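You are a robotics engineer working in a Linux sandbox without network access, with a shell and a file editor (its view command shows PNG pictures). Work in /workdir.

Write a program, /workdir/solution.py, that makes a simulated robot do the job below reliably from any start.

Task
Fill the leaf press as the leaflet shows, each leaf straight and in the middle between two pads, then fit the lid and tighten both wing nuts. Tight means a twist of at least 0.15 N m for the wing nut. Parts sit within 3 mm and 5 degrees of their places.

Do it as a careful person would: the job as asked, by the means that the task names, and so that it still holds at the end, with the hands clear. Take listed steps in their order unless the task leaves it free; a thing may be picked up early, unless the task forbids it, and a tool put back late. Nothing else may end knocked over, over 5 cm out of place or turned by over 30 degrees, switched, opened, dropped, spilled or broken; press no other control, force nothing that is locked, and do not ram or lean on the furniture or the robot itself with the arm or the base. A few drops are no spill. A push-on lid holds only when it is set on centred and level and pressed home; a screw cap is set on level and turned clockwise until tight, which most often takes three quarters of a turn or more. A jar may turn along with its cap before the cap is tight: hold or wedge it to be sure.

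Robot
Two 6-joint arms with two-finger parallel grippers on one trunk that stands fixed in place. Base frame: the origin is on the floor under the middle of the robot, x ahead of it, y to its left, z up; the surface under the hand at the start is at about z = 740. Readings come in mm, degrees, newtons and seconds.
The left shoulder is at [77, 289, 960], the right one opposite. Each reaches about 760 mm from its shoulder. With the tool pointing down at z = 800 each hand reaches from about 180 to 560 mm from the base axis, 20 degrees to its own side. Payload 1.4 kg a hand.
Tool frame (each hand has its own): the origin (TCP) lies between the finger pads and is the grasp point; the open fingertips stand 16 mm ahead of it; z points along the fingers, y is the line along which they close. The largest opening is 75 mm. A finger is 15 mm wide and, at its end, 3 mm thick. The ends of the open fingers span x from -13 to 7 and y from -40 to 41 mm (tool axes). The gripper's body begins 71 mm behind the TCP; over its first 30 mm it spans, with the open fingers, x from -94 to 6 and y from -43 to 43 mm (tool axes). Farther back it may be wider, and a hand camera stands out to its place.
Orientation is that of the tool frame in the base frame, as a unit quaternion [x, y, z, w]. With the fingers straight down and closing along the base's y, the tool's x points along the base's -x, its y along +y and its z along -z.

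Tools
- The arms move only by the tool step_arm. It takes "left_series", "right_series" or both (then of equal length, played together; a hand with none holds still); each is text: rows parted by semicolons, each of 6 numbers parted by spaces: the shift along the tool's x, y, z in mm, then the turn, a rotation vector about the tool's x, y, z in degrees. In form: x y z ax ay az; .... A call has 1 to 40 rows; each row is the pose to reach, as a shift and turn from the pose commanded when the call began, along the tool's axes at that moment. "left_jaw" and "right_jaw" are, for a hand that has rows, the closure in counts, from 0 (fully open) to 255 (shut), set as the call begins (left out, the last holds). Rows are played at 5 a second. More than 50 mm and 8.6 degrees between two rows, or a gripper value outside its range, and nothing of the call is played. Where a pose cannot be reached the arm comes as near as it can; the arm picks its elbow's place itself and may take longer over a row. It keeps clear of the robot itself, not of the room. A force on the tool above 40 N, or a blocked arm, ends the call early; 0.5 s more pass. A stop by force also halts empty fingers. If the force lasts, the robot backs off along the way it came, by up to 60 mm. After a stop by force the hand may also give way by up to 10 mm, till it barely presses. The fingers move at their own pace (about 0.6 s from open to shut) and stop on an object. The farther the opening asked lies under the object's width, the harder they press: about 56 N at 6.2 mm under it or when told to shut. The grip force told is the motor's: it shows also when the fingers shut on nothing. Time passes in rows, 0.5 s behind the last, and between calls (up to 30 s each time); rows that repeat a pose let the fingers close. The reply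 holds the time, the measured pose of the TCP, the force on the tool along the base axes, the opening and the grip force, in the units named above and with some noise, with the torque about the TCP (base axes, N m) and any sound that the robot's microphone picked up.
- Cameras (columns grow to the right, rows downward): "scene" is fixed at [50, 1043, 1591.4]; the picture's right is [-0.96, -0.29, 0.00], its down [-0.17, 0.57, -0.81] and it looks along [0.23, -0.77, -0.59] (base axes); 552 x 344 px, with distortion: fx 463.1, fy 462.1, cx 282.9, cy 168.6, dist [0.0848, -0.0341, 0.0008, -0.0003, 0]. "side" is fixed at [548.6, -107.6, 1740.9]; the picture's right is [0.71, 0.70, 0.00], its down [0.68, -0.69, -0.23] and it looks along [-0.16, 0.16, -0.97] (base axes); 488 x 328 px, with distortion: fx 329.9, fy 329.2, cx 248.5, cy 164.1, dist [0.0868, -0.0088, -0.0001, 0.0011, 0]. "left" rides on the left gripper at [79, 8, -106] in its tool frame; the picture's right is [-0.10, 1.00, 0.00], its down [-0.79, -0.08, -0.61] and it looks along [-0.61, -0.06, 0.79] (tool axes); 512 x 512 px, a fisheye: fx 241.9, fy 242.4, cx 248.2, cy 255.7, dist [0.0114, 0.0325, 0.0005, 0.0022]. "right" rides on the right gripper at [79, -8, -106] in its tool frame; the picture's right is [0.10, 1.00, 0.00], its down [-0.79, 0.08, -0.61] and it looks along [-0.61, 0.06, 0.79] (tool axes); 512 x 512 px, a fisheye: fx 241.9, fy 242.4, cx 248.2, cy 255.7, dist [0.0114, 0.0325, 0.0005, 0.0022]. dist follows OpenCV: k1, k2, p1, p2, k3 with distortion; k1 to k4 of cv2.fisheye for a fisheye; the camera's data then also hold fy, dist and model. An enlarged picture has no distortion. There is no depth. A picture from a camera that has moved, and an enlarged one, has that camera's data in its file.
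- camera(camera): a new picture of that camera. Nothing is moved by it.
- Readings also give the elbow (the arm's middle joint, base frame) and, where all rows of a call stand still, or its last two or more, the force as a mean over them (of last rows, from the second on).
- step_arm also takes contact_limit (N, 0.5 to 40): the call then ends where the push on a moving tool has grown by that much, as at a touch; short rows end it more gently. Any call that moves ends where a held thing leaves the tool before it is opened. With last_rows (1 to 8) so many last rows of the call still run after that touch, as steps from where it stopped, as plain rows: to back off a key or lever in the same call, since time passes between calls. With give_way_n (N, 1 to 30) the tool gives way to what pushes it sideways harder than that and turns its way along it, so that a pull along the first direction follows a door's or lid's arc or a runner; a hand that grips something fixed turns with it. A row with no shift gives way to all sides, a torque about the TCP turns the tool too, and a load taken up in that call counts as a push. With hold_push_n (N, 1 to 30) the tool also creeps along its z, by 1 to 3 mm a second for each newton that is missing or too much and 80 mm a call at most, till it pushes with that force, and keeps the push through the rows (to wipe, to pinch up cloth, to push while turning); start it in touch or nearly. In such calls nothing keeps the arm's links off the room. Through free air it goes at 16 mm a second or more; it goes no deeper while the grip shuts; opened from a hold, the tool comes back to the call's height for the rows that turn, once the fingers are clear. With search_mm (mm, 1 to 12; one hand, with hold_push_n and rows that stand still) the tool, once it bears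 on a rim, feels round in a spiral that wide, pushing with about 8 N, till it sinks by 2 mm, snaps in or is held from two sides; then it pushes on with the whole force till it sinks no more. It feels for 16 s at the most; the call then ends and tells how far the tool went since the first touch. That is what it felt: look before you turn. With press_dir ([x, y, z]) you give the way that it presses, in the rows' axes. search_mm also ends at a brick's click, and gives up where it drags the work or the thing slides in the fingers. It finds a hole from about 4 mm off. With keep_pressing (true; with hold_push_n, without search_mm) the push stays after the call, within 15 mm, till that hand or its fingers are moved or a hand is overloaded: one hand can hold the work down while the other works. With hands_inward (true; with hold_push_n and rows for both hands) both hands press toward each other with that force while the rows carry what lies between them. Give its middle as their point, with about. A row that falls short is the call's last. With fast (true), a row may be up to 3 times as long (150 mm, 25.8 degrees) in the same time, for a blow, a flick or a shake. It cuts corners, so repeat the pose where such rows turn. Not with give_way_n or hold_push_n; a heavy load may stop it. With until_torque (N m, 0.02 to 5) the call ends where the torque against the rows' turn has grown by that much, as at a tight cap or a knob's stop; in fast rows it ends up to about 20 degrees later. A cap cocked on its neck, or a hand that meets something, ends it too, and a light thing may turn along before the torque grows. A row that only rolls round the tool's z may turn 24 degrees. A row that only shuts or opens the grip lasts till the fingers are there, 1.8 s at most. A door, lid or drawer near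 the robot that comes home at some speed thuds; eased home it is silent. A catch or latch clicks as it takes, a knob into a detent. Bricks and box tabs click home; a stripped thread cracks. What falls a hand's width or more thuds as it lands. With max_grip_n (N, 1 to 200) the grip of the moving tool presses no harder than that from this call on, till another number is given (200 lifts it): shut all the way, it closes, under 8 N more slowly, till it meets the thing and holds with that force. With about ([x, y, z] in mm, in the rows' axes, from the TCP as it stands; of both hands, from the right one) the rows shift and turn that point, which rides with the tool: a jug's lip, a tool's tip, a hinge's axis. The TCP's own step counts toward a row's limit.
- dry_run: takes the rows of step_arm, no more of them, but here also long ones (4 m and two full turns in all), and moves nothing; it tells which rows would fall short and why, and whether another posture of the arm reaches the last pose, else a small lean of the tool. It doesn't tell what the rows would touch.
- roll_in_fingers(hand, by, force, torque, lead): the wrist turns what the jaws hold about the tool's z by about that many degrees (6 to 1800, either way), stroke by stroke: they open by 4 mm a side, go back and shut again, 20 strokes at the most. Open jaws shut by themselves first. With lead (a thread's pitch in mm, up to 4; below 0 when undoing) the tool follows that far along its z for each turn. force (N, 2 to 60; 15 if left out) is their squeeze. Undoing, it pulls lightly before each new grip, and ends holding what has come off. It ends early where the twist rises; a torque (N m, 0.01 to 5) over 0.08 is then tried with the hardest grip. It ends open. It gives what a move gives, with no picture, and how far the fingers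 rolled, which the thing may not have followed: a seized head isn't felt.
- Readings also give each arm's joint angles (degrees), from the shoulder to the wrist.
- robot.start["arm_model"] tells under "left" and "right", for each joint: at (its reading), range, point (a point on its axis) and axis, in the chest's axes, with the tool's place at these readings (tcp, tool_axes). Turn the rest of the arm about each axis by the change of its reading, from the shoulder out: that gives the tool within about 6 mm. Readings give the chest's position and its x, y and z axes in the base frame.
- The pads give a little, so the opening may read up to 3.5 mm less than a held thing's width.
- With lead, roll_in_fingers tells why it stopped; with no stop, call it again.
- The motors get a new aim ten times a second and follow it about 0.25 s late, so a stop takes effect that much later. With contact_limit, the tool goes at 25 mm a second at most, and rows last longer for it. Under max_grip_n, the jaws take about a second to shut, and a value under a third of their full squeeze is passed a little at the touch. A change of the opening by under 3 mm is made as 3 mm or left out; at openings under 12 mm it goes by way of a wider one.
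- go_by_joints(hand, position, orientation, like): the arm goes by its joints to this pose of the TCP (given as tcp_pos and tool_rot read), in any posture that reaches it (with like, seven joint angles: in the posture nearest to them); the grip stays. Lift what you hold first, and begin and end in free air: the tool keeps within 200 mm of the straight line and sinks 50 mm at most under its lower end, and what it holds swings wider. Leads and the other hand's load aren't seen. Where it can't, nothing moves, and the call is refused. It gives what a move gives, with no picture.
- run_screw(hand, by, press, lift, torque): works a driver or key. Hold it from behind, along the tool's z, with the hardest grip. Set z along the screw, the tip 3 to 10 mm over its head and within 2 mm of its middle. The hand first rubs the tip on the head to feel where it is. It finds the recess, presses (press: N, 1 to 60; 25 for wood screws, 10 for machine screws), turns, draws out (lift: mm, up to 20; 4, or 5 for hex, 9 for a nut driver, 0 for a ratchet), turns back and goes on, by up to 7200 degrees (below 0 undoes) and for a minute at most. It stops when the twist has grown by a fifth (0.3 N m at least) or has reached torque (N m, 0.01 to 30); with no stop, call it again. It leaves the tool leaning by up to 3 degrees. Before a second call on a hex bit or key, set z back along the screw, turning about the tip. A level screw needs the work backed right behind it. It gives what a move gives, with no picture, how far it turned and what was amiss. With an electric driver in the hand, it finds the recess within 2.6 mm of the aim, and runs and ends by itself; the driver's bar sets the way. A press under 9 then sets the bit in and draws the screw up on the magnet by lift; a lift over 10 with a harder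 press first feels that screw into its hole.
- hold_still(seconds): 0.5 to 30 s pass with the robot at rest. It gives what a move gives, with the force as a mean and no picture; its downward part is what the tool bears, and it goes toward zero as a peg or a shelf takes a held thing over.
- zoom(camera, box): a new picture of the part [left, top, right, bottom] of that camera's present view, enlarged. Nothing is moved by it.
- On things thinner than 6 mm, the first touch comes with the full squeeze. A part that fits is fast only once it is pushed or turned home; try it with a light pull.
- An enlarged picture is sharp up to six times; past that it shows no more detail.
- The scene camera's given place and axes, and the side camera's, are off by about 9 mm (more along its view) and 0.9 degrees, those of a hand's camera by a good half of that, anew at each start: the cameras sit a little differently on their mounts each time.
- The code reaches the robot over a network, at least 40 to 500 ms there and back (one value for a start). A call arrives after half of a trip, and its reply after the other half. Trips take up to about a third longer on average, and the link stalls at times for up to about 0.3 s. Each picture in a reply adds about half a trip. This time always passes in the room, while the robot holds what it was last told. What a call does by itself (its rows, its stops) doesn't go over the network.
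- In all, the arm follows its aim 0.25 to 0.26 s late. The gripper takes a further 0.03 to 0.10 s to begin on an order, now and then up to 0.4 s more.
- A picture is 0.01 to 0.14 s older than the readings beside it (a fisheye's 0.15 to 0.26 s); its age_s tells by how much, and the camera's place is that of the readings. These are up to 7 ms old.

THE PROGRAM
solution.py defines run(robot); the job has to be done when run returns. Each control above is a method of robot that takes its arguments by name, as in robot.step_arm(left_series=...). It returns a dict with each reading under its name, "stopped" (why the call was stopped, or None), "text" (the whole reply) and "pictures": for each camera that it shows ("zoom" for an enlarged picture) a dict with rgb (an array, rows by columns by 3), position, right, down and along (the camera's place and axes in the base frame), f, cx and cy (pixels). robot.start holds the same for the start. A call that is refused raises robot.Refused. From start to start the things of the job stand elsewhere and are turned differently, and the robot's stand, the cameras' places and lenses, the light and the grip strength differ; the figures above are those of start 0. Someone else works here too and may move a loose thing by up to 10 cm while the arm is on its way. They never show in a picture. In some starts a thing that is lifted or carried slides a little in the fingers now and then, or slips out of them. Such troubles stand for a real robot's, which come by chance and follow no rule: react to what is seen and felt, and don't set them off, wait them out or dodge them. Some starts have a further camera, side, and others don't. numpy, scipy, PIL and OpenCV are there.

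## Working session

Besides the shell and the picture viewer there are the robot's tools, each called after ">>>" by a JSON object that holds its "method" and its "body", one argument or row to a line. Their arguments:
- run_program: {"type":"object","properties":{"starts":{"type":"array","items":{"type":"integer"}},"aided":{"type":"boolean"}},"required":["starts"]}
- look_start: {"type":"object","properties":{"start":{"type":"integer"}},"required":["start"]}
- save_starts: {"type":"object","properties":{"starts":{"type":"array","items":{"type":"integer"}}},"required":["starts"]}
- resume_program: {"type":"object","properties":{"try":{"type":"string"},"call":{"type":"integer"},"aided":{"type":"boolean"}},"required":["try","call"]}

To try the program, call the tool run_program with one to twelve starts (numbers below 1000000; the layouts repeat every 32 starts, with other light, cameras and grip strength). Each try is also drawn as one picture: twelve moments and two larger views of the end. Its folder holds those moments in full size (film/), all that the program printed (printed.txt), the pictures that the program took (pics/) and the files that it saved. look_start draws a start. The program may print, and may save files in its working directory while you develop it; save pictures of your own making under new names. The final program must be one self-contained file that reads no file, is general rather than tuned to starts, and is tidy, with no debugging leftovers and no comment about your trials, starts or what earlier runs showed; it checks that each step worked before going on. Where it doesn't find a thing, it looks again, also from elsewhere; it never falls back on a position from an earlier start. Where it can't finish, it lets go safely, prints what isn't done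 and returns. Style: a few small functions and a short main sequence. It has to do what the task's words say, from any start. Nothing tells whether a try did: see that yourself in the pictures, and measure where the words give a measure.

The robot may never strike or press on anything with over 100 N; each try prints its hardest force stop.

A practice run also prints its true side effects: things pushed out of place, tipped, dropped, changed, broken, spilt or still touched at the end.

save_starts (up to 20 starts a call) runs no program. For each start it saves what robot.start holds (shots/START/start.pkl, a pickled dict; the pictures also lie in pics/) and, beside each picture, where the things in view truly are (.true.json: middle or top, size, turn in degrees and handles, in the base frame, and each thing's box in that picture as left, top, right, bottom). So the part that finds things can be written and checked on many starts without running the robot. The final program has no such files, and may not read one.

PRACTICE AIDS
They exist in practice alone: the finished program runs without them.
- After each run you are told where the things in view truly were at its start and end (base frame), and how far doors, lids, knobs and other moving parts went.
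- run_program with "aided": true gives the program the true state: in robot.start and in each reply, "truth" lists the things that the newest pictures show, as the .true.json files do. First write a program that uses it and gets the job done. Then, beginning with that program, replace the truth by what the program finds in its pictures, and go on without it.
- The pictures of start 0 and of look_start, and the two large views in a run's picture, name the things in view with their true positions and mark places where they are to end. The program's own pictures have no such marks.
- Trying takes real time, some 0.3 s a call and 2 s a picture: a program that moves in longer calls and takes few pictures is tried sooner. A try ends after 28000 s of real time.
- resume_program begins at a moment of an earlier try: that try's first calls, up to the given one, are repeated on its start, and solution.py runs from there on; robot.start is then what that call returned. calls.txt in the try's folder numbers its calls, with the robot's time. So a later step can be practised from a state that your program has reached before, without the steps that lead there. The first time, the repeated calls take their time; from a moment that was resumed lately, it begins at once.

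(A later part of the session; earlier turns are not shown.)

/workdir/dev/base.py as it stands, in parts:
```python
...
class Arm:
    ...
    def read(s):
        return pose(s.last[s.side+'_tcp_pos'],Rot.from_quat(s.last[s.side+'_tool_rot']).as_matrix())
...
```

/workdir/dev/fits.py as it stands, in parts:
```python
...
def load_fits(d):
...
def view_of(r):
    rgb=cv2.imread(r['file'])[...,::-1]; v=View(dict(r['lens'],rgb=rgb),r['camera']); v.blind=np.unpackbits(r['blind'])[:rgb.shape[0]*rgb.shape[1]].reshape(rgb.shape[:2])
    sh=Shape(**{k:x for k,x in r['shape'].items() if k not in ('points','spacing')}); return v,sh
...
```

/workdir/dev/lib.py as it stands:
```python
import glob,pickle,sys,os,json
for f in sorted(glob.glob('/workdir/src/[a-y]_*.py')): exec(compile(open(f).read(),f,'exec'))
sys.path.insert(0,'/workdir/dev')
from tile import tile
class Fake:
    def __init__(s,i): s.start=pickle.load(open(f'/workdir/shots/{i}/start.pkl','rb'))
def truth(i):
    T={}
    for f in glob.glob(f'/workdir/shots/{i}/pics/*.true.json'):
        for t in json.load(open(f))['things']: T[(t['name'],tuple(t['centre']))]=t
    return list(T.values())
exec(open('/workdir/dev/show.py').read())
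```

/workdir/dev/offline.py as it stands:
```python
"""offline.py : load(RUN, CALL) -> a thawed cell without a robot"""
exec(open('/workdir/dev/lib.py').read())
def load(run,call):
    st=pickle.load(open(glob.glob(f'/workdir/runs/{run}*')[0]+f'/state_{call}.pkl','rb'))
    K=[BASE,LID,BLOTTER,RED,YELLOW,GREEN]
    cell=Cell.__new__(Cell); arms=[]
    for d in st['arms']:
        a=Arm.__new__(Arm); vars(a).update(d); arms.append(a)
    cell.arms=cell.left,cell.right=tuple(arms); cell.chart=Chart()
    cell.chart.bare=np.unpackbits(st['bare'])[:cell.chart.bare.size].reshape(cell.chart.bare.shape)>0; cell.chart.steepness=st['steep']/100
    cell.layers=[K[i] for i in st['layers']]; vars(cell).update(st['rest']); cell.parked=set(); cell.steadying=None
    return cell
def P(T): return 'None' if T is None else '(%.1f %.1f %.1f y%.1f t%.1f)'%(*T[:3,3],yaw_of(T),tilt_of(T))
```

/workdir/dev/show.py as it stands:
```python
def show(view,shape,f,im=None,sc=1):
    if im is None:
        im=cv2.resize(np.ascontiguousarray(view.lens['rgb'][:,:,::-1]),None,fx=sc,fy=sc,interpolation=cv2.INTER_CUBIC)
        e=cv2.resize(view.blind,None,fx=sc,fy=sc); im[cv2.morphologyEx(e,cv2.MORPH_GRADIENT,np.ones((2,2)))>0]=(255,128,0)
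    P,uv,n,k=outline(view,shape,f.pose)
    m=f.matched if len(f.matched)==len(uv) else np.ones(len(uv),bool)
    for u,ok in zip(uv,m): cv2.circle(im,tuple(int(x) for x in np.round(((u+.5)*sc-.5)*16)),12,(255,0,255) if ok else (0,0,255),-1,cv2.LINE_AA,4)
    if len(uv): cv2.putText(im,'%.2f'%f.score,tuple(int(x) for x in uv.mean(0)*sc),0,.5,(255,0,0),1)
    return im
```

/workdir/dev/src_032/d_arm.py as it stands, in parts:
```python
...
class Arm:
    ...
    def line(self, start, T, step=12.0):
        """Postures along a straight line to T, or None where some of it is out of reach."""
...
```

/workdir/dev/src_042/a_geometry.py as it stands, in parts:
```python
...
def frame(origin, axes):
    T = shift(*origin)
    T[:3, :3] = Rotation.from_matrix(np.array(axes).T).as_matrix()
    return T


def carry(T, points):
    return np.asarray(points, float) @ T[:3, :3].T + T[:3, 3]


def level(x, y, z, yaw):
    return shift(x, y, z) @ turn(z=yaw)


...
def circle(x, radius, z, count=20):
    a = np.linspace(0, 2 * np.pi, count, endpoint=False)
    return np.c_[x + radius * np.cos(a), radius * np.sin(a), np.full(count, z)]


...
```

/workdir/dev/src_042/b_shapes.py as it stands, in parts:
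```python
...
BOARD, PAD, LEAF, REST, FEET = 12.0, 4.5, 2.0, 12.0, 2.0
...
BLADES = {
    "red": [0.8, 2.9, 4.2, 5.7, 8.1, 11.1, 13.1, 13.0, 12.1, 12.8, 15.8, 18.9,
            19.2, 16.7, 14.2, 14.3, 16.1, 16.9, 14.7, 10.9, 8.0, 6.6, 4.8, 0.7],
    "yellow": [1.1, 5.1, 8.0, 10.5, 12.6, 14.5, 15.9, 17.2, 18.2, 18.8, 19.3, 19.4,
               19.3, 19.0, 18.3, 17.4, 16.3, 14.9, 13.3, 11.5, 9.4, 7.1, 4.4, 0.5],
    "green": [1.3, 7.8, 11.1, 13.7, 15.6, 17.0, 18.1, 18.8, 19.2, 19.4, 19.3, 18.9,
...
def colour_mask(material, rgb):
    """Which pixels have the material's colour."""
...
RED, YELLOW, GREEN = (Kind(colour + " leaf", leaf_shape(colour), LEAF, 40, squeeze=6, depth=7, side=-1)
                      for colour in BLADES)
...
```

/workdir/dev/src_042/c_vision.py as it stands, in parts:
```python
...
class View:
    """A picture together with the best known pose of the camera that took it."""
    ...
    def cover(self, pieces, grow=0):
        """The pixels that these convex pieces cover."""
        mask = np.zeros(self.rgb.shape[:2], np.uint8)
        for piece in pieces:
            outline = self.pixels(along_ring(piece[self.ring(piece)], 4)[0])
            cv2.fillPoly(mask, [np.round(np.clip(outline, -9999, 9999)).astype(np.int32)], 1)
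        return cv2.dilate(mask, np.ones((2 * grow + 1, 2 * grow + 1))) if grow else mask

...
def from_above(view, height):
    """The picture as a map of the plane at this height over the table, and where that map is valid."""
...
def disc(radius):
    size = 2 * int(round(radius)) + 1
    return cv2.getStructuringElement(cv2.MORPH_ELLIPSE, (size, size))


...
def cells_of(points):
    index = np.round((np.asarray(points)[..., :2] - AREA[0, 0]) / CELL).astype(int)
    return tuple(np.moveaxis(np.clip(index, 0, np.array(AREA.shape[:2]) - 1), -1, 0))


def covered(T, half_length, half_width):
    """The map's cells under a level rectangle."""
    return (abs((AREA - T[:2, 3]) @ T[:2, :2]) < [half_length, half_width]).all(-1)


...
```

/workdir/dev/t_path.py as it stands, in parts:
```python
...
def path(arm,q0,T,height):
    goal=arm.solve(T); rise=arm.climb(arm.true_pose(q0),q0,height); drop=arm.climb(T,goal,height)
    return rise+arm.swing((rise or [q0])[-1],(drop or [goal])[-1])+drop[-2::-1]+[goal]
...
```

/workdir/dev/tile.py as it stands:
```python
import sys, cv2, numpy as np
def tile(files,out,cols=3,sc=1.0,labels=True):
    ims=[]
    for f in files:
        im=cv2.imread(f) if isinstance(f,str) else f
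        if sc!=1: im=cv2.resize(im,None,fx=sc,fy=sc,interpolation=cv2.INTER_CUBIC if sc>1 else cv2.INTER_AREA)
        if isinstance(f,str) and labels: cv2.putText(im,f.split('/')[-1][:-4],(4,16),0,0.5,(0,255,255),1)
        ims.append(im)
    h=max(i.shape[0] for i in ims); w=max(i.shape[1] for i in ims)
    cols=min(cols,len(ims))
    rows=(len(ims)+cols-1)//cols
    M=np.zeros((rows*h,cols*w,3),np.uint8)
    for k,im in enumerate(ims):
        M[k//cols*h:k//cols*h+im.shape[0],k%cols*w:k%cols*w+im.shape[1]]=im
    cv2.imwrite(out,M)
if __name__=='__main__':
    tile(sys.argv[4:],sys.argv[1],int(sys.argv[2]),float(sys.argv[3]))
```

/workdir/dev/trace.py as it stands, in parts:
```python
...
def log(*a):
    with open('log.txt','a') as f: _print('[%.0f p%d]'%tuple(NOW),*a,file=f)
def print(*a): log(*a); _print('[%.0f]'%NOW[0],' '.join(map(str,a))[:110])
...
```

View /workdir/runs/042_start109/film.png

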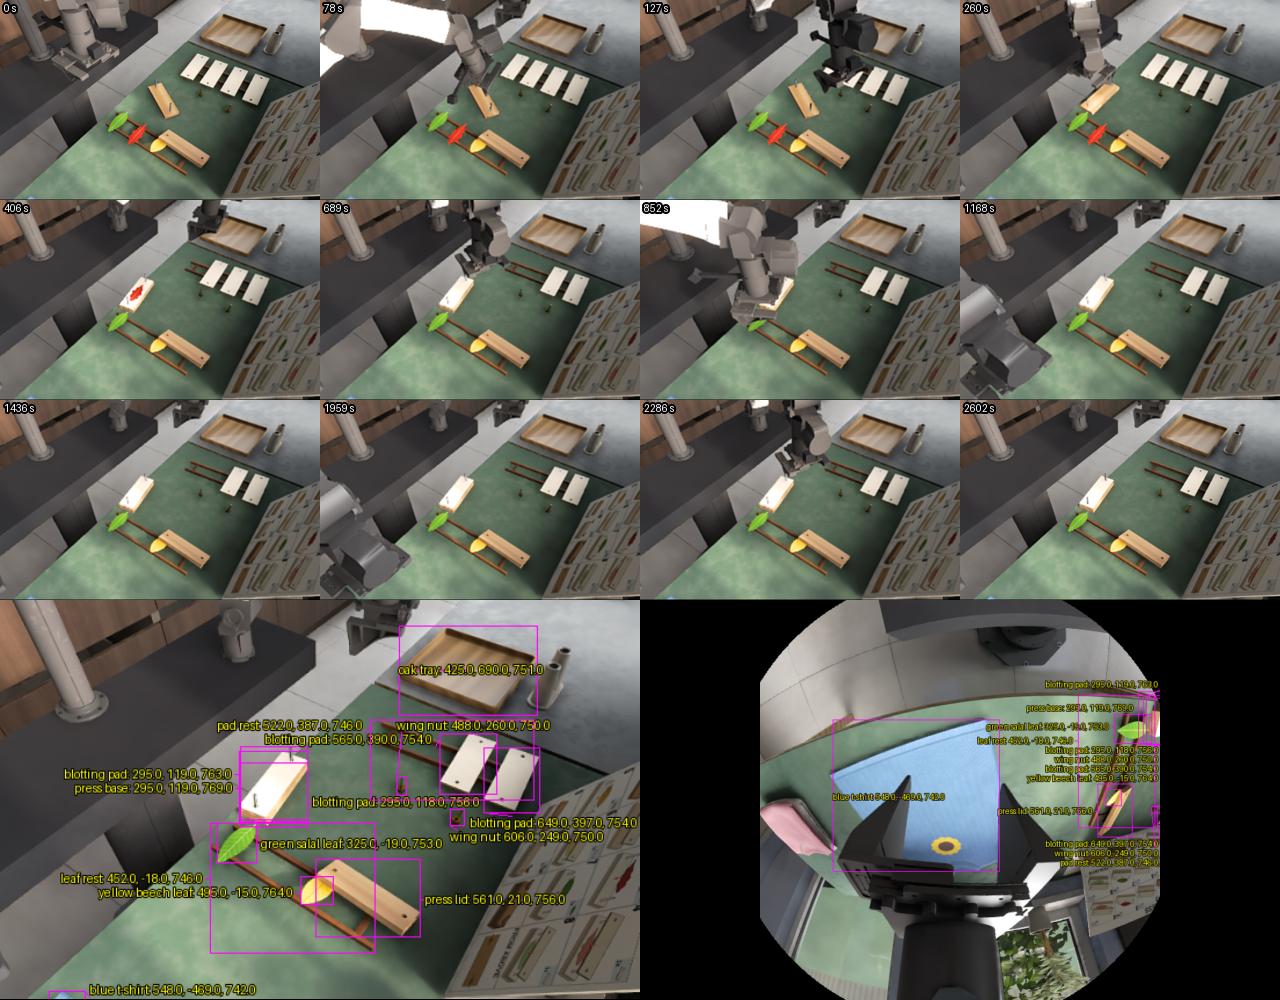

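```bash
cd /workdir && cat > /tmp/t4.py <<'EOF'
import sys,re
sys.argv=['x']; __name__='m'; exec(open('/workdir/dev/fits.py').read())
d='/workdir/runs/042_start109'; F,pics=load_fits(d)
def wide(n):
    f=pics[n-1]; j=json.load(open(f[:-4]+'.json')); j=j.get('camera',j) if isinstance(j.get('camera'),dict) else j
    rgb=cv2.imread(f)[...,::-1]
    return View(dict(j,rgb=rgb),frame(j['position'],[j[k] for k in ('right','down','along')]))
print(pics[45:49])
v=wide(48); rgb,valid=from_above(v,REST+LEAF)
leaves=np.any([colour_mask(c,rgb) for c in BLADES],axis=0)&valid
op=cv2.morphologyEx(leaves.astype(np.uint8), cv2.MORPH_OPEN, disc(5))>0
cov=covered(level(558,17,745,-2.8),96,44)
a=(rgb*valid[...,None]).astype(np.uint8)[...,::-1]; m=(np.dstack([cov*0.4,leaves,op])*255).astype(np.uint8)
crop=lambda im: cv2.resize(im[90:300,160:340][::-1,::-1],None,fx=2.4,fy=2.4,interpolation=cv2.INTER_NEAREST)
w=cv2.imread(pics[47]); w=cv2.resize(w,(504,504))
cv2.imwrite('/workdir/view/t.png',np.hstack([w,crop(a),crop(m)]))
for p in ((490,-20),(495,-30),(495,-10),(500,-40),(560,20),(600,20)): 
    c=rgb[cells_of(np.array(p))]; print(p,c,(c[0]-c[1])/c.max(),(c[1]-c[2])/c.max())
EOF
python /tmp/t4.py
```

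```text
['/workdir/runs/042_start109/pics/196_right.png', '/workdir/runs/042_start109/pics/197_zoom.png', '/workdir/runs/042_start109/pics/203_left.png', '/workdir/runs/042_start109/pics/206_left.png']
(490, -20) [202.6733  177.08221 135.21175] 0.12626764 0.20659095
(495, -30) [209.63127 184.98157 101.89558] 0.11758601 0.3963435
(495, -10) [207.19696 170.76949 131.44058] 0.17581086 0.18981409
(500, -40) [211.41496 198.33669 134.34897] 0.0618607 0.3026641
(560, 20) [192.26245 153.51077 108.09129] 0.20155615 0.23623687
(600, 20) [186.65967 147.75342 103.84628] 0.20843415 0.23522562
```

View /workdir/view/t.png

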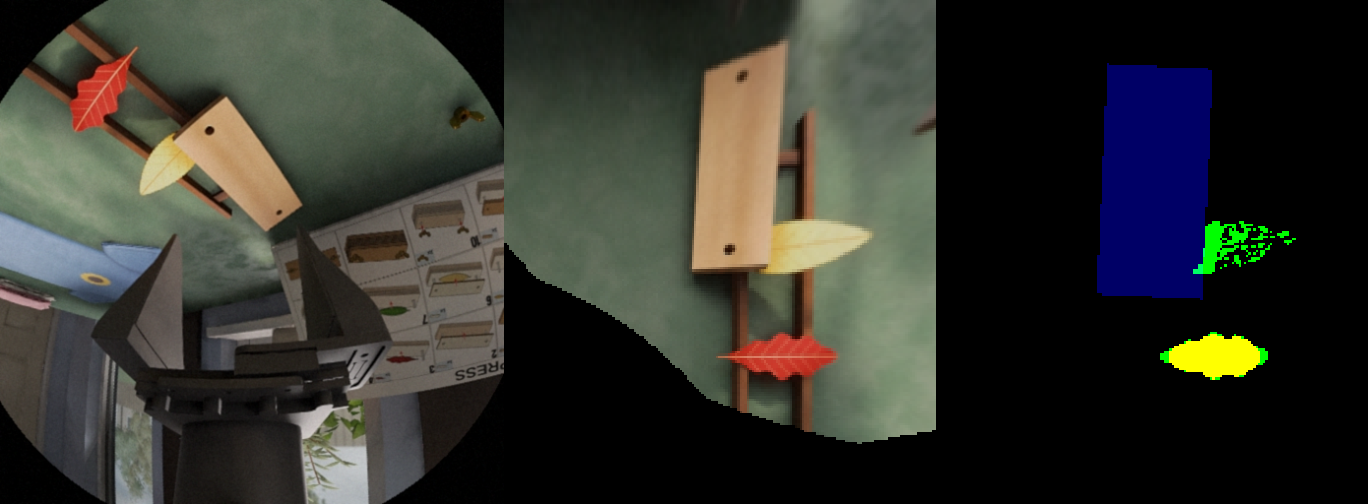

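```bash
cd /workdir && cat > /tmp/t5.py <<'EOF'
import sys,re
sys.argv=['x']; __name__='m'; exec(open('/workdir/dev/fits.py').read())
out={}
rng=np.random.default_rng(0)
for d in sorted(glob.glob('/workdir/runs/04[02]_*')+glob.glob('/workdir/runs/039_*')):
    F,pics=load_fits(d); seen={}
    for f in F:
        m=f['shape']['material']
        if f['score']<0.88 or m not in('yellow','wood','pad','green','red') or f['pose'][2,3]>765: continue
        if m=='pad' and not len(f['shape']['holes']): continue
        if m=='wood' and len(f['shape']['solids']) and f['shape']['solids'][0][:,2].max()>13: continue
        if seen.get(m,0)>=5: continue
        seen[m]=seen.get(m,0)+1
        try:
            globals()['pics']=pics; v,sh=view_of(f)
        except Exception as e: print(d,e); break
        pts=sh.points*[0.7,0.7,1]; pts=pts[pts[:,2]>=pts[:,2].max()-0.1]
        mask=v.cover([carry(f['pose'],pts)])>v.blind
        px=v.rgb[mask]
        if len(px)>50: out.setdefault((os.path.basename(d),m),[]).append(px[rng.integers(0,len(px),300)])
        if m in('yellow','green'):
            ring=(v.cover([carry(f['pose'],sh.points*[1.2,1.9,1])])>v.cover([carry(f['pose'],sh.points*[1.1,1.3,1])]))&(v.blind==0)
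            px=v.rgb[ring]
            if len(px)>50 and f['pose'][2,3]<757: out.setdefault((os.path.basename(d),'around'),[]).append(px[rng.integers(0,len(px),300)])
pickle.dump(out,open('/tmp/cols.pkl','wb')); print(len(out))
EOF
sed -n 1,30p dev/fits.py; time python /tmp/t5.py
```

```text
exec(open('/workdir/dev/lib.py').read())
def load_fits(d):
    pics=[p for p in sorted(glob.glob(d+'/pics/*.png'),key=lambda p:int(os.path.basename(p).split('_')[0])) if int(os.path.basename(p).split('_')[0])>0]
    out=[]
    with open(d+'/fits.pkl','rb') as f:
        while 1:
            try: r=pickle.load(f)
            except EOFError: break
            r['file']=pics[r['n']-1] if r['n']<=len(pics) else None; out.append(r)
    return out,pics
def view_of(r):
    rgb=cv2.imread(r['file'])[...,::-1]; v=View(dict(r['lens'],rgb=rgb),r['camera']); v.blind=np.unpackbits(r['blind'])[:rgb.shape[0]*rgb.shape[1]].reshape(rgb.shape[:2])
    sh=Shape(**{k:x for k,x in r['shape'].items() if k not in ('points','spacing')}); return v,sh
if __name__=='__main__':
    d=glob.glob('/workdir/runs/%s*'%sys.argv[1])[0]; F,pics=load_fits(d); ims=[]
    for n in map(int,sys.argv[2:]):
        rs=[r for r in F if r['n']==n]; im=None
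        if not rs: im=cv2.imread(pics[n-1])
        for mat in dict.fromkeys(r['shape']['material'] for r in rs):
            r=max((r for r in rs if r['shape']['material']==mat),key=lambda r:r['score']); v,sh=view_of(r); f=Fit(r['pose'],r['matched']); im=show(v,sh,f,im)
        cv2.putText(im,'p%d'%n,(4,20),0,.7,(0,255,255),2); ims.append(im)
    k=len(ims); tile(ims,'/workdir/view/t.png',min(k,3 if k<7 else 4),1.0 if k<3 else .8 if k<7 else .6)
201
real	0m11.299s
user	0m9.404s
sys	0m1.316s
```

```bash
cd /workdir && cat > /tmp/t6.py <<'EOF'
exec(open('/workdir/dev/lib.py').read())
out=pickle.load(open('/tmp/cols.pkl','rb'))
def feats(rgb):
    r,g,b=rgb.T; v=np.maximum(rgb.max(-1),1); return (r-g)/v,(g-b)/v,v
def new(rgb):
    red,yellow,value=feats(rgb)
    return colour_mask('yellow',rgb)|((value>140)&(red>0)&(yellow>0.19+1.0*red))
img=np.zeros((600,800,3),np.uint8)
cols=dict(yellow=(0,255,255),wood=(60,120,200),pad=(255,255,255),green=(0,255,0),red=(0,0,255),around=(255,100,0))
for m in cols:
    rows=[]
    for (d,mm),L in out.items():
        if mm!=m: continue
        for px in L:
            rows.append((colour_mask('yellow',px).mean(),new(px).mean(),d,np.median(px,0)))
            red,yel,val=feats(np.median(px,0)[None])
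            if m!='around': cv2.circle(img,(int(300+red[0]*700),int(560-yel[0]*800)),2 if val[0]>210 else 4,cols[m],1)
    a=np.array([r[:2] for r in rows])
    print(m,len(rows),'old',np.percentile(a[:,0],[0,2,10,50,90,98,100]).round(2),'new',np.percentile(a[:,1],[0,2,10,50,90,98,100]).round(2))
    if m=='yellow':
        for r in sorted(rows,key=lambda r:r[0])[:10]: print('   ',np.round(r[:2],2),r[2],r[3].round(),np.round(feats(r[3][None]),2).ravel())
    if m=='wood':
        for r in sorted(rows,key=lambda r:-r[1])[:8]: print('   ',np.round(r[:2],2),r[2],r[3].round(),np.round(feats(r[3][None]),2).ravel())
for x in np.arange(-.4,.7,.1): cv2.line(img,(int(300+x*700),0),(int(300+x*700),600),(70,70,70) if abs(x)>.01 else (160,160,160))
for y in np.arange(0,.7,.1): cv2.line(img,(0,int(560-y*800)),(800,int(560-y*800)),(70,70,70) if abs(y)>.01 else (160,160,160))
cv2.imwrite('/workdir/view/t.png',img)
EOF
python /tmp/t6.py
```

```text
yellow 70 old [0.93 0.96 1.   1.   1.   1.   1.  ] new [0.93 0.96 1.   1.   1.   1.   1.  ]
    [0.93 0.93] 042_start108 [224. 196. 118.] [1.3000e-01 3.5000e-01 2.2436e+02]
    [0.95 0.95] 040_start81 [229. 165.  34.] [  0.28   0.57 228.69]
    [0.98 0.98] 039_start57 [250. 210.  98.] [1.6000e-01 4.5000e-01 2.4973e+02]
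    [0.99 0.99] 040_start57 [250. 211.  98.] [1.6000e-01 4.5000e-01 2.5047e+02]
    [0.99 0.99] 039_start58 [242. 220. 137.] [9.0000e-02 3.4000e-01 2.4204e+02]
    [1. 1.] 039_start54 [210. 159.  33.] [  0.24   0.6  209.57]
    [1. 1.] 040_start60 [206. 173.  72.] [1.6000e-01 4.9000e-01 2.0621e+02]
    [1. 1.] 042_start106 [249. 245. 169.] [2.0000e-02 3.0000e-01 2.4936e+02]
    [1. 1.] 039_start54 [223. 178.  58.] [2.0000e-01 5.4000e-01 2.2307e+02]
    [1. 1.] 039_start54 [228. 181.  49.] [2.1000e-01 5.8000e-01 2.2777e+02]
wood 180 old [0.   0.   0.   0.   0.   0.12 0.84] new [0.   0.   0.   0.   0.   0.12 0.84]
    [0.84 0.84] 039_start83 [254. 243. 189.] [5.0000e-02 2.1000e-01 2.5442e+02]
    [0.79 0.79] 040_start101 [255. 253. 209.] [1.000e-02 1.700e-01 2.546e+02]
    [0.24 0.24] 040_start104 [255. 238. 186.] [6.0000e-02 2.0000e-01 2.5451e+02]
    [0.17 0.17] 040_start104 [255. 232. 171.] [9.0000e-02 2.4000e-01 2.5455e+02]
    [0.08 0.08] 040_start101 [254. 228. 172.] [1.0000e-01 2.2000e-01 2.5426e+02]
    [0.01 0.01] 042_start112 [142. 163. 144.] [-1.3000e-01  1.1000e-01  1.6284e+02]
    [0.   0.01] 039_start54 [254. 213. 159.] [1.600e-01 2.100e-01 2.536e+02]
    [0. 0.] 039_start57 [236. 204. 146.] [1.300e-01 2.500e-01 2.357e+02]
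pad 172 old [0.   0.   0.   0.   0.   0.   0.01] new [0.   0.   0.   0.   0.   0.   0.01]
green 72 old [0.   0.   0.   0.   0.05 0.07 0.08] new [0.   0.   0.   0.   0.05 0.07 0.08]
red 111 old [0. 0. 0. 0. 0. 0. 0.] new [0. 0. 0. 0. 0. 0. 0.]
around 138 old [0. 0. 0. 0. 0. 0. 0.] new [0. 0. 0. 0. 0. 0. 0.]
```

View /workdir/view/t.png

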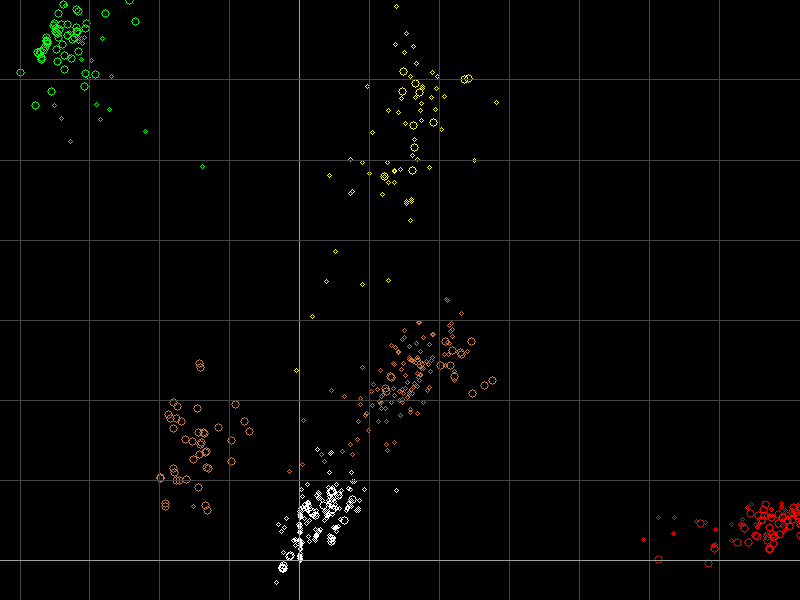

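```bash
cd /workdir && for r in runs/042_*; do [ $r = runs/042_start109 ] && continue; echo "== $r"; grep -E "TROUBLE|BAD|MISSED|MOVED|NONE|False|STOP|rake|travel|thud|click|crack|Trying" $r/log.txt | grep -v "torque" | cut -c1-170 | head -24; done
```

```text
== runs/042_start106
== runs/042_start107
[164 p30] note left STOP stopped in row 2 (left hand): the held thing left the tool; the commanded pose is now the measured one
[164 p30] TROUBLE in travel : a part has slipped out of the left hand
[164 p30] Trying again, because a part has slipped out of the left hand.
[224 p39] note left STOP stopped in row 6 (left hand): the held thing left the tool; the commanded pose is now the measured one
[224 p39] TROUBLE in travel : a part has slipped out of the left hand
[224 p39] Trying again, because a part has slipped out of the left hand.
== runs/042_start108
[286 p55] pick lid MOVED
[507 p83] sight_press right MISSED top(297.0 80.3 744.2 y89.7 t0.3) s0.99 bolts 0.75 tip0.00 off[-5.5  0.2  2.2  0.8]
== runs/042_start110
[333 p63] sight_press right MISSED top(332.2 82.0 744.0 y89.4 t0.2) s0.98 bolts 0.79 tip0.47 off[ 0.  -0.8  1.4 -0. ]
[341 p65] sight_press right MISSED top(332.3 82.0 744.0 y89.3 t0.2) s0.99 bolts 0.85 tip0.44 off[ 0.1 -0.8  1.1 -0. ]
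[608 p109] plan_move pad (587.7 292.1 752.2 y86.1 t0.0) NONE
[627 p110] rake pad (587.7 292.1 752.2 y86.1 t0.0) -> (522.0 296.3 753.2 y86.3 t0.0)
== runs/042_start111
== runs/042_start112
[588 p104] plan_move pad (600.1 259.0 750.3 y87.5 t0.0) NONE
[608 p105] rake pad (600.1 259.0 750.3 y87.5 t0.0) -> (525.1 262.9 751.7 y87.9 t0.0)
[664 p115] plan_move lid (582.5 -180.2 748.8 y93.6 t0.0) NONE
[664 p115] plan_move lid (582.5 -180.2 748.8 y93.6 t0.0) NONE
[685 p116] rake lid (582.5 -180.2 748.8 y93.6 t0.0) -> (566.7 -185.9 749.8 y93.3 t0.0)
== runs/042_start113
[32 p6] sight_press left MISSED top(610.0 -62.7 749.3 y123.6 t8.2) s0.70 post0.08
[748 p113] plan_move pad (661.2 343.7 749.1 y94.4 t0.0) NONE
[776 p115] rake pad (661.2 343.7 749.1 y94.4 t0.0) -> (575.0 334.9 757.8 y95.1 t0.0)
[859 p125] plan_move lid (609.4 -66.3 752.0 y125.6 t8.3) NONE
[859 p125] plan_move lid (609.4 -66.3 752.0 y125.6 t8.3) NONE
[884 p126] rake lid (609.4 -66.3 752.0 y125.6 t8.3) -> (595.9 -76.6 751.8 y125.2 t8.6)
[888 p129] plan_move lid (600.2 -84.0 750.8 y160.3 t0.0) NONE
== runs/042_start114
== runs/042_start115
[429 p82] lies_right yellow leaf BAD [ 0.41 -2.2  -0.07  0.02  0.25 -0.42] s0.99 r0.11 post0.00 hole0.00 topoff [-0.8  0.4]
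[545 p101] plan_move green leaf (208.5 -48.9 752.5 y-92.0 t0.0) NONE
[565 p102] rake green leaf (208.5 -48.9 752.5 y-92.0 t0.0) -> (251.8 -44.8 754.1 y-91.4 t0.0)
[631 p114] plan_move pad (214.0 392.8 753.7 y94.7 t0.0) NONE
[631 p114] plan_move pad (214.0 392.8 753.7 y94.7 t0.0) NONE
[654 p115] rake pad (214.0 392.8 753.7 y94.7 t0.0) -> (251.2 394.2 753.4 y94.7 t0.0)
== runs/042_start116
== runs/042_start117
[455 p79] sight_press right MISSED top(290.3 69.4 744.4 y79.1 t0.1) s1.00 bolts 0.90 tip0.12 off[ 1.9 -0.3  2.4  0. ]
[464 p80] travel right off [-0.2  5.3  6. ] q[ 61.  62.  46.  71.  89. -20.]
[464 p81] sight_press right MISSED top(291.0 69.1 744.5 y79.1 t0.1) s1.00 bolts 1.00 tip0.00 off[ 2.2 -0.3  2.5  0. ]
[565 p99] plan_move green leaf (227.3 -132.1 753.9 y-83.5 t0.0) NONE
[588 p100] rake green leaf (227.3 -132.1 753.9 y-83.5 t0.0) -> (268.9 -124.9 752.6 y-83.1 t0.0)
[660 p112] plan_move pad (220.7 339.2 754.1 y98.5 t0.0) NONE
[660 p112] plan_move pad (220.7 339.2 754.1 y98.5 t0.0) NONE
[684 p113] rake pad (220.7 339.2 754.1 y98.5 t0.0) -> (259.3 342.9 754.0 y98.4 t0.0)
[772 p126] note right STOP stopped in row 4 (right hand): the held thing left the tool; the commanded pose is now the measured one
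[772 p126] TROUBLE in travel : a part has slipped out of the right hand
[772 p126] Trying again, because a part has slipped out of the right hand.
```

```bash
cd /workdir && for r in runs/042_*; do echo "== $r $(grep -E 'grip_nut' $r/log.txt | awk '{printf "%s/%s/%s ", substr($4,1,1),$6,$7}')"; grep -E "lies_right .* leaf" $r/log.txt | cut -c1-150; grep TIGHT $r/log.txt | tr '\n' ' '; echo; done
```

```text
== runs/042_start106 l/tilt0/w14.0 l/tilt47/w37.5 l/tilt0/w14.0 
[286 p56] lies_right red leaf OK [ 0.09  0.56  0.27  0.26 -0.25  0.02] s0.97 r0.16 post0.00 hole0.00 topoff [0.2 0.6]
[393 p74] lies_right yellow leaf OK [-0.81  0.7   0.16  0.08 -0.39  0.34] s1.00 r0.09 post0.00 hole0.00 topoff [-0.3  0.8]
[488 p91] lies_right green leaf OK [-0.5  -0.28  0.16  0.11 -0.21 -0.16] s1.00 r0.11 post0.00 hole0.00 topoff [-0.5  0.2]
[1265 p169] stroke right turns 6.40 TIGHT [1328 p173] stroke left turns 5.70 TIGHT 
== runs/042_start107 l/tilt0/w10.6 l/tilt47/w37.4 l/tilt0/w13.9 l/tilt47/w37.4 l/tilt0/w13.9 
[530 p88] lies_right red leaf OK [ 0.52 -0.6   0.38  0.16 -0.27 -0.15] s0.98 r0.14 post0.00 hole0.00 topoff [-0.4  0.6]
[653 p105] lies_right yellow leaf OK [-0.15 -0.02  0.3   0.09 -0.43  0.05] s0.99 r0.11 post0.00 hole0.00 topoff [-0.2 -0.3]
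[771 p122] lies_right green leaf OK [-0.33  0.27  0.18  0.04 -0.23 -0.01] s0.99 r0.12 post0.00 hole0.00 topoff [0.8 0.7]
[1681 p200] stroke right turns 6.29 TIGHT [1747 p204] stroke left turns 5.71 TIGHT 
== runs/042_start108 l/tilt0/w13.9 l/tilt20/w12.6 l/tilt47/w37.4 l/tilt0/w13.9 
[519 p86] lies_right red leaf OK [-0.91  0.02  0.37 -0.17  0.19 -0.13] s0.95 r0.16 post0.00 hole0.00 topoff [-1.   1.1]
[639 p103] lies_right yellow leaf OK [ 0.17 -0.38  0.31 -0.2   0.32  0.09] s1.00 r0.10 post0.00 hole0.00 topoff [-0.9  1.3]
[772 p122] lies_right green leaf OK [-0.03 -0.01  0.07 -0.12  0.09 -0.17] s1.00 r0.10 post0.00 hole0.00 topoff [-1.2  0.2]
[1684 p197] stroke right turns 6.42 TIGHT [1752 p201] stroke left turns 5.70 TIGHT 
== runs/042_start109 
[397 p71] lies_right red leaf OK [-0.38 -0.23  0.47 -0.44  0.29 -0.15] s0.97 r0.16 post0.00 hole0.00 topoff [-0.4  0.9]

== runs/042_start110 l/tilt35/w14.0 l/tilt0/w14.0 l/tilt35/w37.8 l/tilt0/w14.0 
[352 p68] lies_right red leaf OK [ 0.25 -0.35  0.26 -0.18  0.18 -0.1 ] s0.98 r0.14 post0.00 hole0.00 topoff [ 0.  -0.9]
[482 p87] lies_right yellow leaf OK [ 1.   -0.28  0.12 -0.15  0.33  0.1 ] s1.00 r0.10 post0.00 hole0.00 topoff [-1.3 -0.1]
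[599 p106] lies_right green leaf OK [-0.09  0.13  0.35 -0.09  0.32  0.08] s1.00 r0.10 post0.00 hole0.00 topoff [-0.7  0.3]
[1434 p188] stroke right turns 6.20 TIGHT [1498 p192] stroke left turns 5.71 TIGHT 
== runs/042_start111 l/tilt0/w13.8 l/tilt0/w13.8 
[337 p65] lies_right red leaf OK [-0.54  0.32  0.38  0.19 -0.18 -0.18] s0.97 r0.15 post0.00 hole0.00 topoff [-0.6  0.1]
[451 p83] lies_right yellow leaf OK [-1.12 -0.24  0.38  0.08 -0.4   0.34] s0.99 r0.10 post0.00 hole0.00 topoff [-0.7  0.7]
[570 p102] lies_right green leaf OK [-0.2   0.6   0.24 -0.    0.24 -0.16] s1.00 r0.10 post0.00 hole0.00 topoff [-0.9  0.6]
[1372 p190] stroke right turns 6.13 TIGHT [1432 p194] stroke left turns 5.70 TIGHT 
== runs/042_start112 l/tilt35/w37.4 l/tilt0/w13.9 l/tilt20/w10.9 l/tilt47/w37.4 l/tilt0/w14.1 
[344 p65] lies_right red leaf OK [-0.36  0.51  0.34  0.21 -0.26  0.22] s1.00 r0.13 post0.00 hole0.00 topoff [0.9 0.8]
[462 p83] lies_right yellow leaf OK [-0.4  -0.25  0.17  0.03 -0.29  0.18] s1.00 r0.10 post0.00 hole0.00 topoff [-0.2 -0.3]
[581 p101] lies_right green leaf OK [-0.09  0.04  0.37  0.1  -0.36  0.14] s0.99 r0.12 post0.00 hole0.00 topoff [-0.1 -0.1]
[1499 p195] stroke right turns 6.24 TIGHT [1559 p199] stroke left turns 5.77 TIGHT 
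== runs/042_start113 l/tilt0/w13.9 l/tilt35/w7.5 l/tilt-30/w11.6 l/tilt0/w13.4 l/tilt-30/w37.6 l/tilt0/w13.9 
[418 p66] lies_right red leaf OK [ 0.55 -0.4   0.42  0.15 -0.27  0.17] s0.99 r0.14 post0.00 hole0.00 topoff [ 0.1 -0.4]
[576 p88] lies_right yellow leaf OK [-0.28  0.08  0.22  0.05 -0.27  0.03] s1.00 r0.09 post0.00 hole0.00 topoff [-0.1 -0.5]
[739 p110] lies_right green leaf OK [-0.35  0.56  0.35  0.08 -0.22 -0.11] s0.99 r0.11 post0.00 hole0.00 topoff [0.1 0.4]
[1832 p205] stroke right turns 6.27 TIGHT [1902 p209] stroke left turns 5.67 TIGHT 
== runs/042_start114 l/tilt0/w14.1 l/tilt20/w37.4 l/tilt0/w14.1 
[358 p65] lies_right red leaf OK [-0.25 -0.37  0.4  -0.46  0.12  0.09] s0.93 r0.18 post0.00 hole0.00 topoff [0. 0.]
[458 p82] lies_right yellow leaf OK [ 1.18 -0.16  0.03 -0.12  0.25 -0.04] s0.99 r0.11 post0.00 hole0.00 topoff [0.1 0.4]
[577 p99] lies_right green leaf OK [-0.21 -0.47 -0.2  -0.01 -0.18 -0.06] s1.00 r0.10 post0.00 hole0.00 topoff [0.2 1. ]
[1385 p173] stroke right turns 6.18 TIGHT [1456 p177] stroke left turns 5.70 TIGHT 
== runs/042_start115 l/tilt0/w13.9 l/tilt0/w13.9 
[311 p64] lies_right red leaf OK [-1.13 -0.34  0.3  -0.09  0.05  0.12] s0.98 r0.15 post0.00 hole0.00 topoff [-0.4 -0.4]
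[429 p82] lies_right yellow leaf BAD [ 0.41 -2.2  -0.07  0.02  0.25 -0.42] s0.99 r0.11 post0.00 hole0.00 topoff [-0.8  0.4]
[478 p90] lies_right yellow leaf OK [-0.78  0.21 -0.12  0.03 -0.18  0.07] s0.99 r0.10 post0.00 hole0.00 topoff [-0.1 -1.3]
[623 p112] lies_right green leaf OK [-0.27  0.63  0.19 -0.03  0.21 -0.15] s1.00 r0.10 post0.00 hole0.00 topoff [-1.3 -0.2]
[1441 p190] stroke right turns 6.21 TIGHT [1500 p194] stroke left turns 5.66 TIGHT 
== runs/042_start116 l/tilt0/w37.6 l/tilt47/w37.6 l/tilt0/w13.9 l/tilt47/w37.6 l/tilt0/w13.9 
[366 p66] lies_right red leaf OK [-0.34 -0.9   0.51 -0.38  0.26  0.17] s0.97 r0.16 post0.00 hole0.00 topoff [-0.4  0.8]
[480 p83] lies_right yellow leaf OK [ 0.99  0.04  0.2  -0.25  0.26 -0.02] s0.99 r0.10 post0.00 hole0.00 topoff [-0. -0.]
[603 p101] lies_right green leaf OK [-0.71 -0.41  0.25 -0.09  0.23  0.25] s1.00 r0.10 post0.00 hole0.00 topoff [0.2 0.7]
[1524 p181] stroke right turns 6.29 TIGHT [1591 p185] stroke left turns 5.71 TIGHT 
== runs/042_start117 l/tilt0/w13.0 l/tilt47/w37.5 l/tilt0/w14.0 l/tilt0/w11.0 l/tilt47/w37.5 l/tilt0/w14.0 
[362 p65] lies_right red leaf OK [ 0.27 -0.47  0.45  0.13 -0.26 -0.06] s0.97 r0.16 post0.00 hole0.00 topoff [-1.1 -1.1]
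[500 p88] lies_right yellow leaf OK [-0.05 -0.35  0.35  0.05 -0.46  0.92] s1.00 r0.10 post0.00 hole0.00 topoff [-0.6  0.3]
[651 p109] lies_right green leaf OK [ 0.09 -0.55  0.51  0.03 -0.29  0.12] s0.97 r0.13 post0.00 hole0.00 topoff [-1.3 -0.8]
[1602 p194] stroke right turns 6.29 TIGHT [1667 p198] stroke left turns 5.73 TIGHT 
```

```bash
cd /workdir && cat > /tmp/j.py <<'EOF'
import re,glob,sys,math
for d in sorted(glob.glob('/workdir/runs/'+sys.argv[1])):
    last=None; on=False; buf=[]
    for l in open(d+'/log.txt'):
        if 'DONE free_the_leaves' in l: on=True
        m=re.search(r'sight_press \w+ \((\S+) (\S+) \S+ y(\S+) ',l)
        if m:
            p=[float(x) for x in m.groups()]
            if on and last and (math.hypot(p[0]-last[0],p[1]-last[1])>5 or abs(p[2]-last[2])>2.5):
                print(d[-8:],l.split(']')[0],last,'->',p,'|',' ; '.join(re.sub(r'^\[.*?\] ','',b).strip()[:48] for b in buf[-4:]))
            last=p; buf=[]
        else: buf.append(l)
EOF
python /tmp/j.py '042_*' | cut -c1-330; echo; for r in runs/042_*; do grep measure_load $r/log.txt | python3 -c "
import sys,re
for l in sys.stdin:
    v=[float(x) for x in re.search(r'measure_load \[(.*?)\]',l).group(1).split()]
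    if max(map(abs,v[:3]))>3.5 or max(map(abs,v[3:]))>5: print('$r'[-3:],l.strip()[:110])
"; done
```

```text
start109 [314 p58 [312.2, 117.9, 89.2] -> [294.4, 120.9, 100.3] | side_view_error [-0.5  2.  -0.7 -0.1] ; measure_load [-0.08 -0.07 -6.43 -0.22  3.14 -0.2 ; measure_load [ 0.    0.02  0.08 -0.06 -0.27 -0.  ; measure_load [ 0.   -0.    0.01  0.08 -0.03  0. 
start113 [1107 p155 [367.8, 18.6, 89.1] -> [372.6, 16.8, 88.4] | land left from 823.6 got 815.7 lateral [ 1.  -2. ; land left from 819.2 got 813.2 lateral [ 0.1 -0. ; seat_nut left True at [-0.4 -0.8  2.8] ; turn_about left -184 yaw-127 F[-0.3  0.5  3.2] M
start117 [1007 p153 [291.0, 72.1, 79.4] -> [290.0, 66.6, 79.0] | land left from 821.8 got 817.9 lateral [-0.3 -0. ; land left from 821.3 got 815.7 lateral [ 1.3 -0. ; seat_nut left True at [ 3.1 -0.5 -1.6] ; turn_about left -184 yaw-125 F[-0.4  0.8  2.9] M

109 [290 p55] measure_load [-0.08 -0.07 -6.43 -0.22  3.14 -0.21] w55.3 s0.97 r0.10 post0.00 hole0.88
110 [516 p92] measure_load [ 1.63 -0.34  3.65  0.01  0.12  0.51] w55.6 s0.99 r0.06 post0.00 hole1.00
111 [604 p109] measure_load [ 1.17  0.23  3.65 -0.45  0.3   0.23] w55.7 s0.97 r0.08 post0.00 hole0.92
112 [262 p53] measure_load [-0.04 -0.01 -6.8  -0.17  1.16  0.04] w55.7 s0.97 r0.08 post0.00 hole1.00
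112 [384 p72] measure_load [-0.13 -0.01 -4.1   0.05  1.42 -0.3 ] w55.7 s0.97 r0.09 post0.00 hole0.96
112 [722 p124] measure_load [-0.01  0.13 -4.33  0.6   0.18 -0.45] w55.4 s0.98 r0.08 post0.00 hole0.88
113 [815 p119] measure_load [-2.06 -4.03 -1.03 -1.4  -0.86  0.1 ] w55.4 s0.99 r0.06 post0.00 hole1.00
114 [613 p104] measure_load [ 0.62 -1.17  3.74 -0.39  0.04  0.19] w55.4 s0.99 r0.07 post0.00 hole0.96
116 [545 p91] measure_load [ 0.16 -0.01 -4.34 -0.4  -0.99 -0.06] w55.4 s0.96 r0.11 post0.00 hole0.83
116 [994 p149] measure_load [ 2.93  1.34  4.83 -1.06 -0.63  0.38] w13.9 s0.99 r0.14 post0.00 hole0.00
117 [723 p119] measure_load [ 0.16 -0.14 -5.36 -0.72  1.16 -0.03] w55.5 s0.95 r0.11 post0.00 hole0.79
117 [812 p132] measure_load [  0.03  -0.02 -11.14   0.68  -0.24   0.42] w55.5 s0.93 r0.15 post0.00 hole0.54
```

```bash
cd /workdir && python - <<'EOF'
exec(open('/workdir/dev/offline.py').read())
for i in range(32):
    T=truth(i); lid=[t for t in T if t['name']=='press lid']
    if not lid: print(i,'nolid'); continue
    lid=lid[0]; L=level(*lid['centre'],lid['yaw']); s=''
    for t in T:
        if t['name'].endswith('leaf'):
            kind={'r':RED,'y':YELLOW,'g':GREEN}[t['name'][0]]
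            pts=carry(inv(L)@level(*t['centre'],t['yaw']),kind.corners)
            gap=np.max(abs(pts[:,:2])-[80,28],axis=1).min()
            if gap<25 or t['tilt']: s+=f" {t['name'][:3]} gap{gap:.0f} tilt{t['tilt']} z{t['centre'][2]}"
    others=[(t['name'],t['tilt']) for t in T if t.get('tilt') and t['name'] in('blotting pad','press base')]
    if s or lid['tilt'] or others: print(i,lid['centre'],'y',lid['yaw'],'tilt',lid['tilt'],s,others)
EOF
grep -l "plan_move lid" runs/03[89]*/log.txt runs/04*/log.txt | while read f; do awk -v f=$f '/DONE calibrate/{c++} /DONE free_the/{exit} c==2 && /plan_move lid|rake lid/{print f, $0}' $f; done | cut -c1-170
```

```text
3 [561.0, -43.0, 758.0] y 123.0 tilt 6  yel gap-20 tilt2 z753.0 []
5 [607.0, -68.0, 757.0] y 107.0 tilt 8  yel gap16 tilt0 z753.0 []
6 [599.0, -36.0, 757.0] y 80.0 tilt 7  []
8 [662.0, -93.0, 754.0] y 119.0 tilt 18  []
9 [468.0, 16.0, 756.0] y -102.0 tilt 7  yel gap17 tilt0 z753.0 []
10 [555.0, -132.0, 758.0] y -77.0 tilt 8  []
12 [542.0, -118.0, 759.0] y -26.0 tilt 1  yel gap-21 tilt1 z753.0 []
13 [561.0, 20.0, 757.0] y -3.0 tilt 21  yel gap-22 tilt21 z764.0 []
15 [512.0, -34.0, 758.0] y -101.0 tilt 0  yel gap24 tilt0 z753.0 []
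17 [621.0, -45.0, 758.0] y 127.0 tilt 8  []
19 [463.0, -88.0, 757.0] y 77.0 tilt 8  []
27 [505.0, -43.0, 759.0] y 164.0 tilt 1  yel gap-22 tilt1 z753.0 []
29 [675.0, -109.0, 752.0] y -47.0 tilt 13  []
runs/038_start9/log.txt [220 p48] plan_move lid (473.0 9.5 750.0 y78.2 t6.9) left at0 tilt0 -> (420.0 130.0 740.0 y60.0 t0.0)
runs/039_start59/log.txt [241 p52] plan_move lid (507.8 -24.2 749.5 y166.7 t0.0) right at5 tilt-20 -> (420.0 -160.0 740.0 y180.0 t0.0)
runs/040_start105/log.txt [211 p48] plan_move lid (475.3 6.6 750.6 y77.6 t7.3) left at0 tilt0 -> (410.0 130.0 740.0 y60.0 t0.0)
runs/042_start108/log.txt [272 p54] plan_move lid (552.4 -107.7 749.7 y156.6 t0.0) left at11 tilt-45 -> (420.0 70.0 740.0 y90.0 t0.0)
runs/042_start108/log.txt [302 p57] plan_move lid (544.1 -102.5 754.6 y155.9 t0.0) left at10 tilt-38 -> (420.0 70.0 740.0 y90.0 t0.0)
runs/042_start108/log.txt [351 p61] plan_move lid (423.0 67.9 742.0 y89.7 t0.0) left at0 tilt0 -> (420.0 70.0 740.0 y90.0 t0.0)
```

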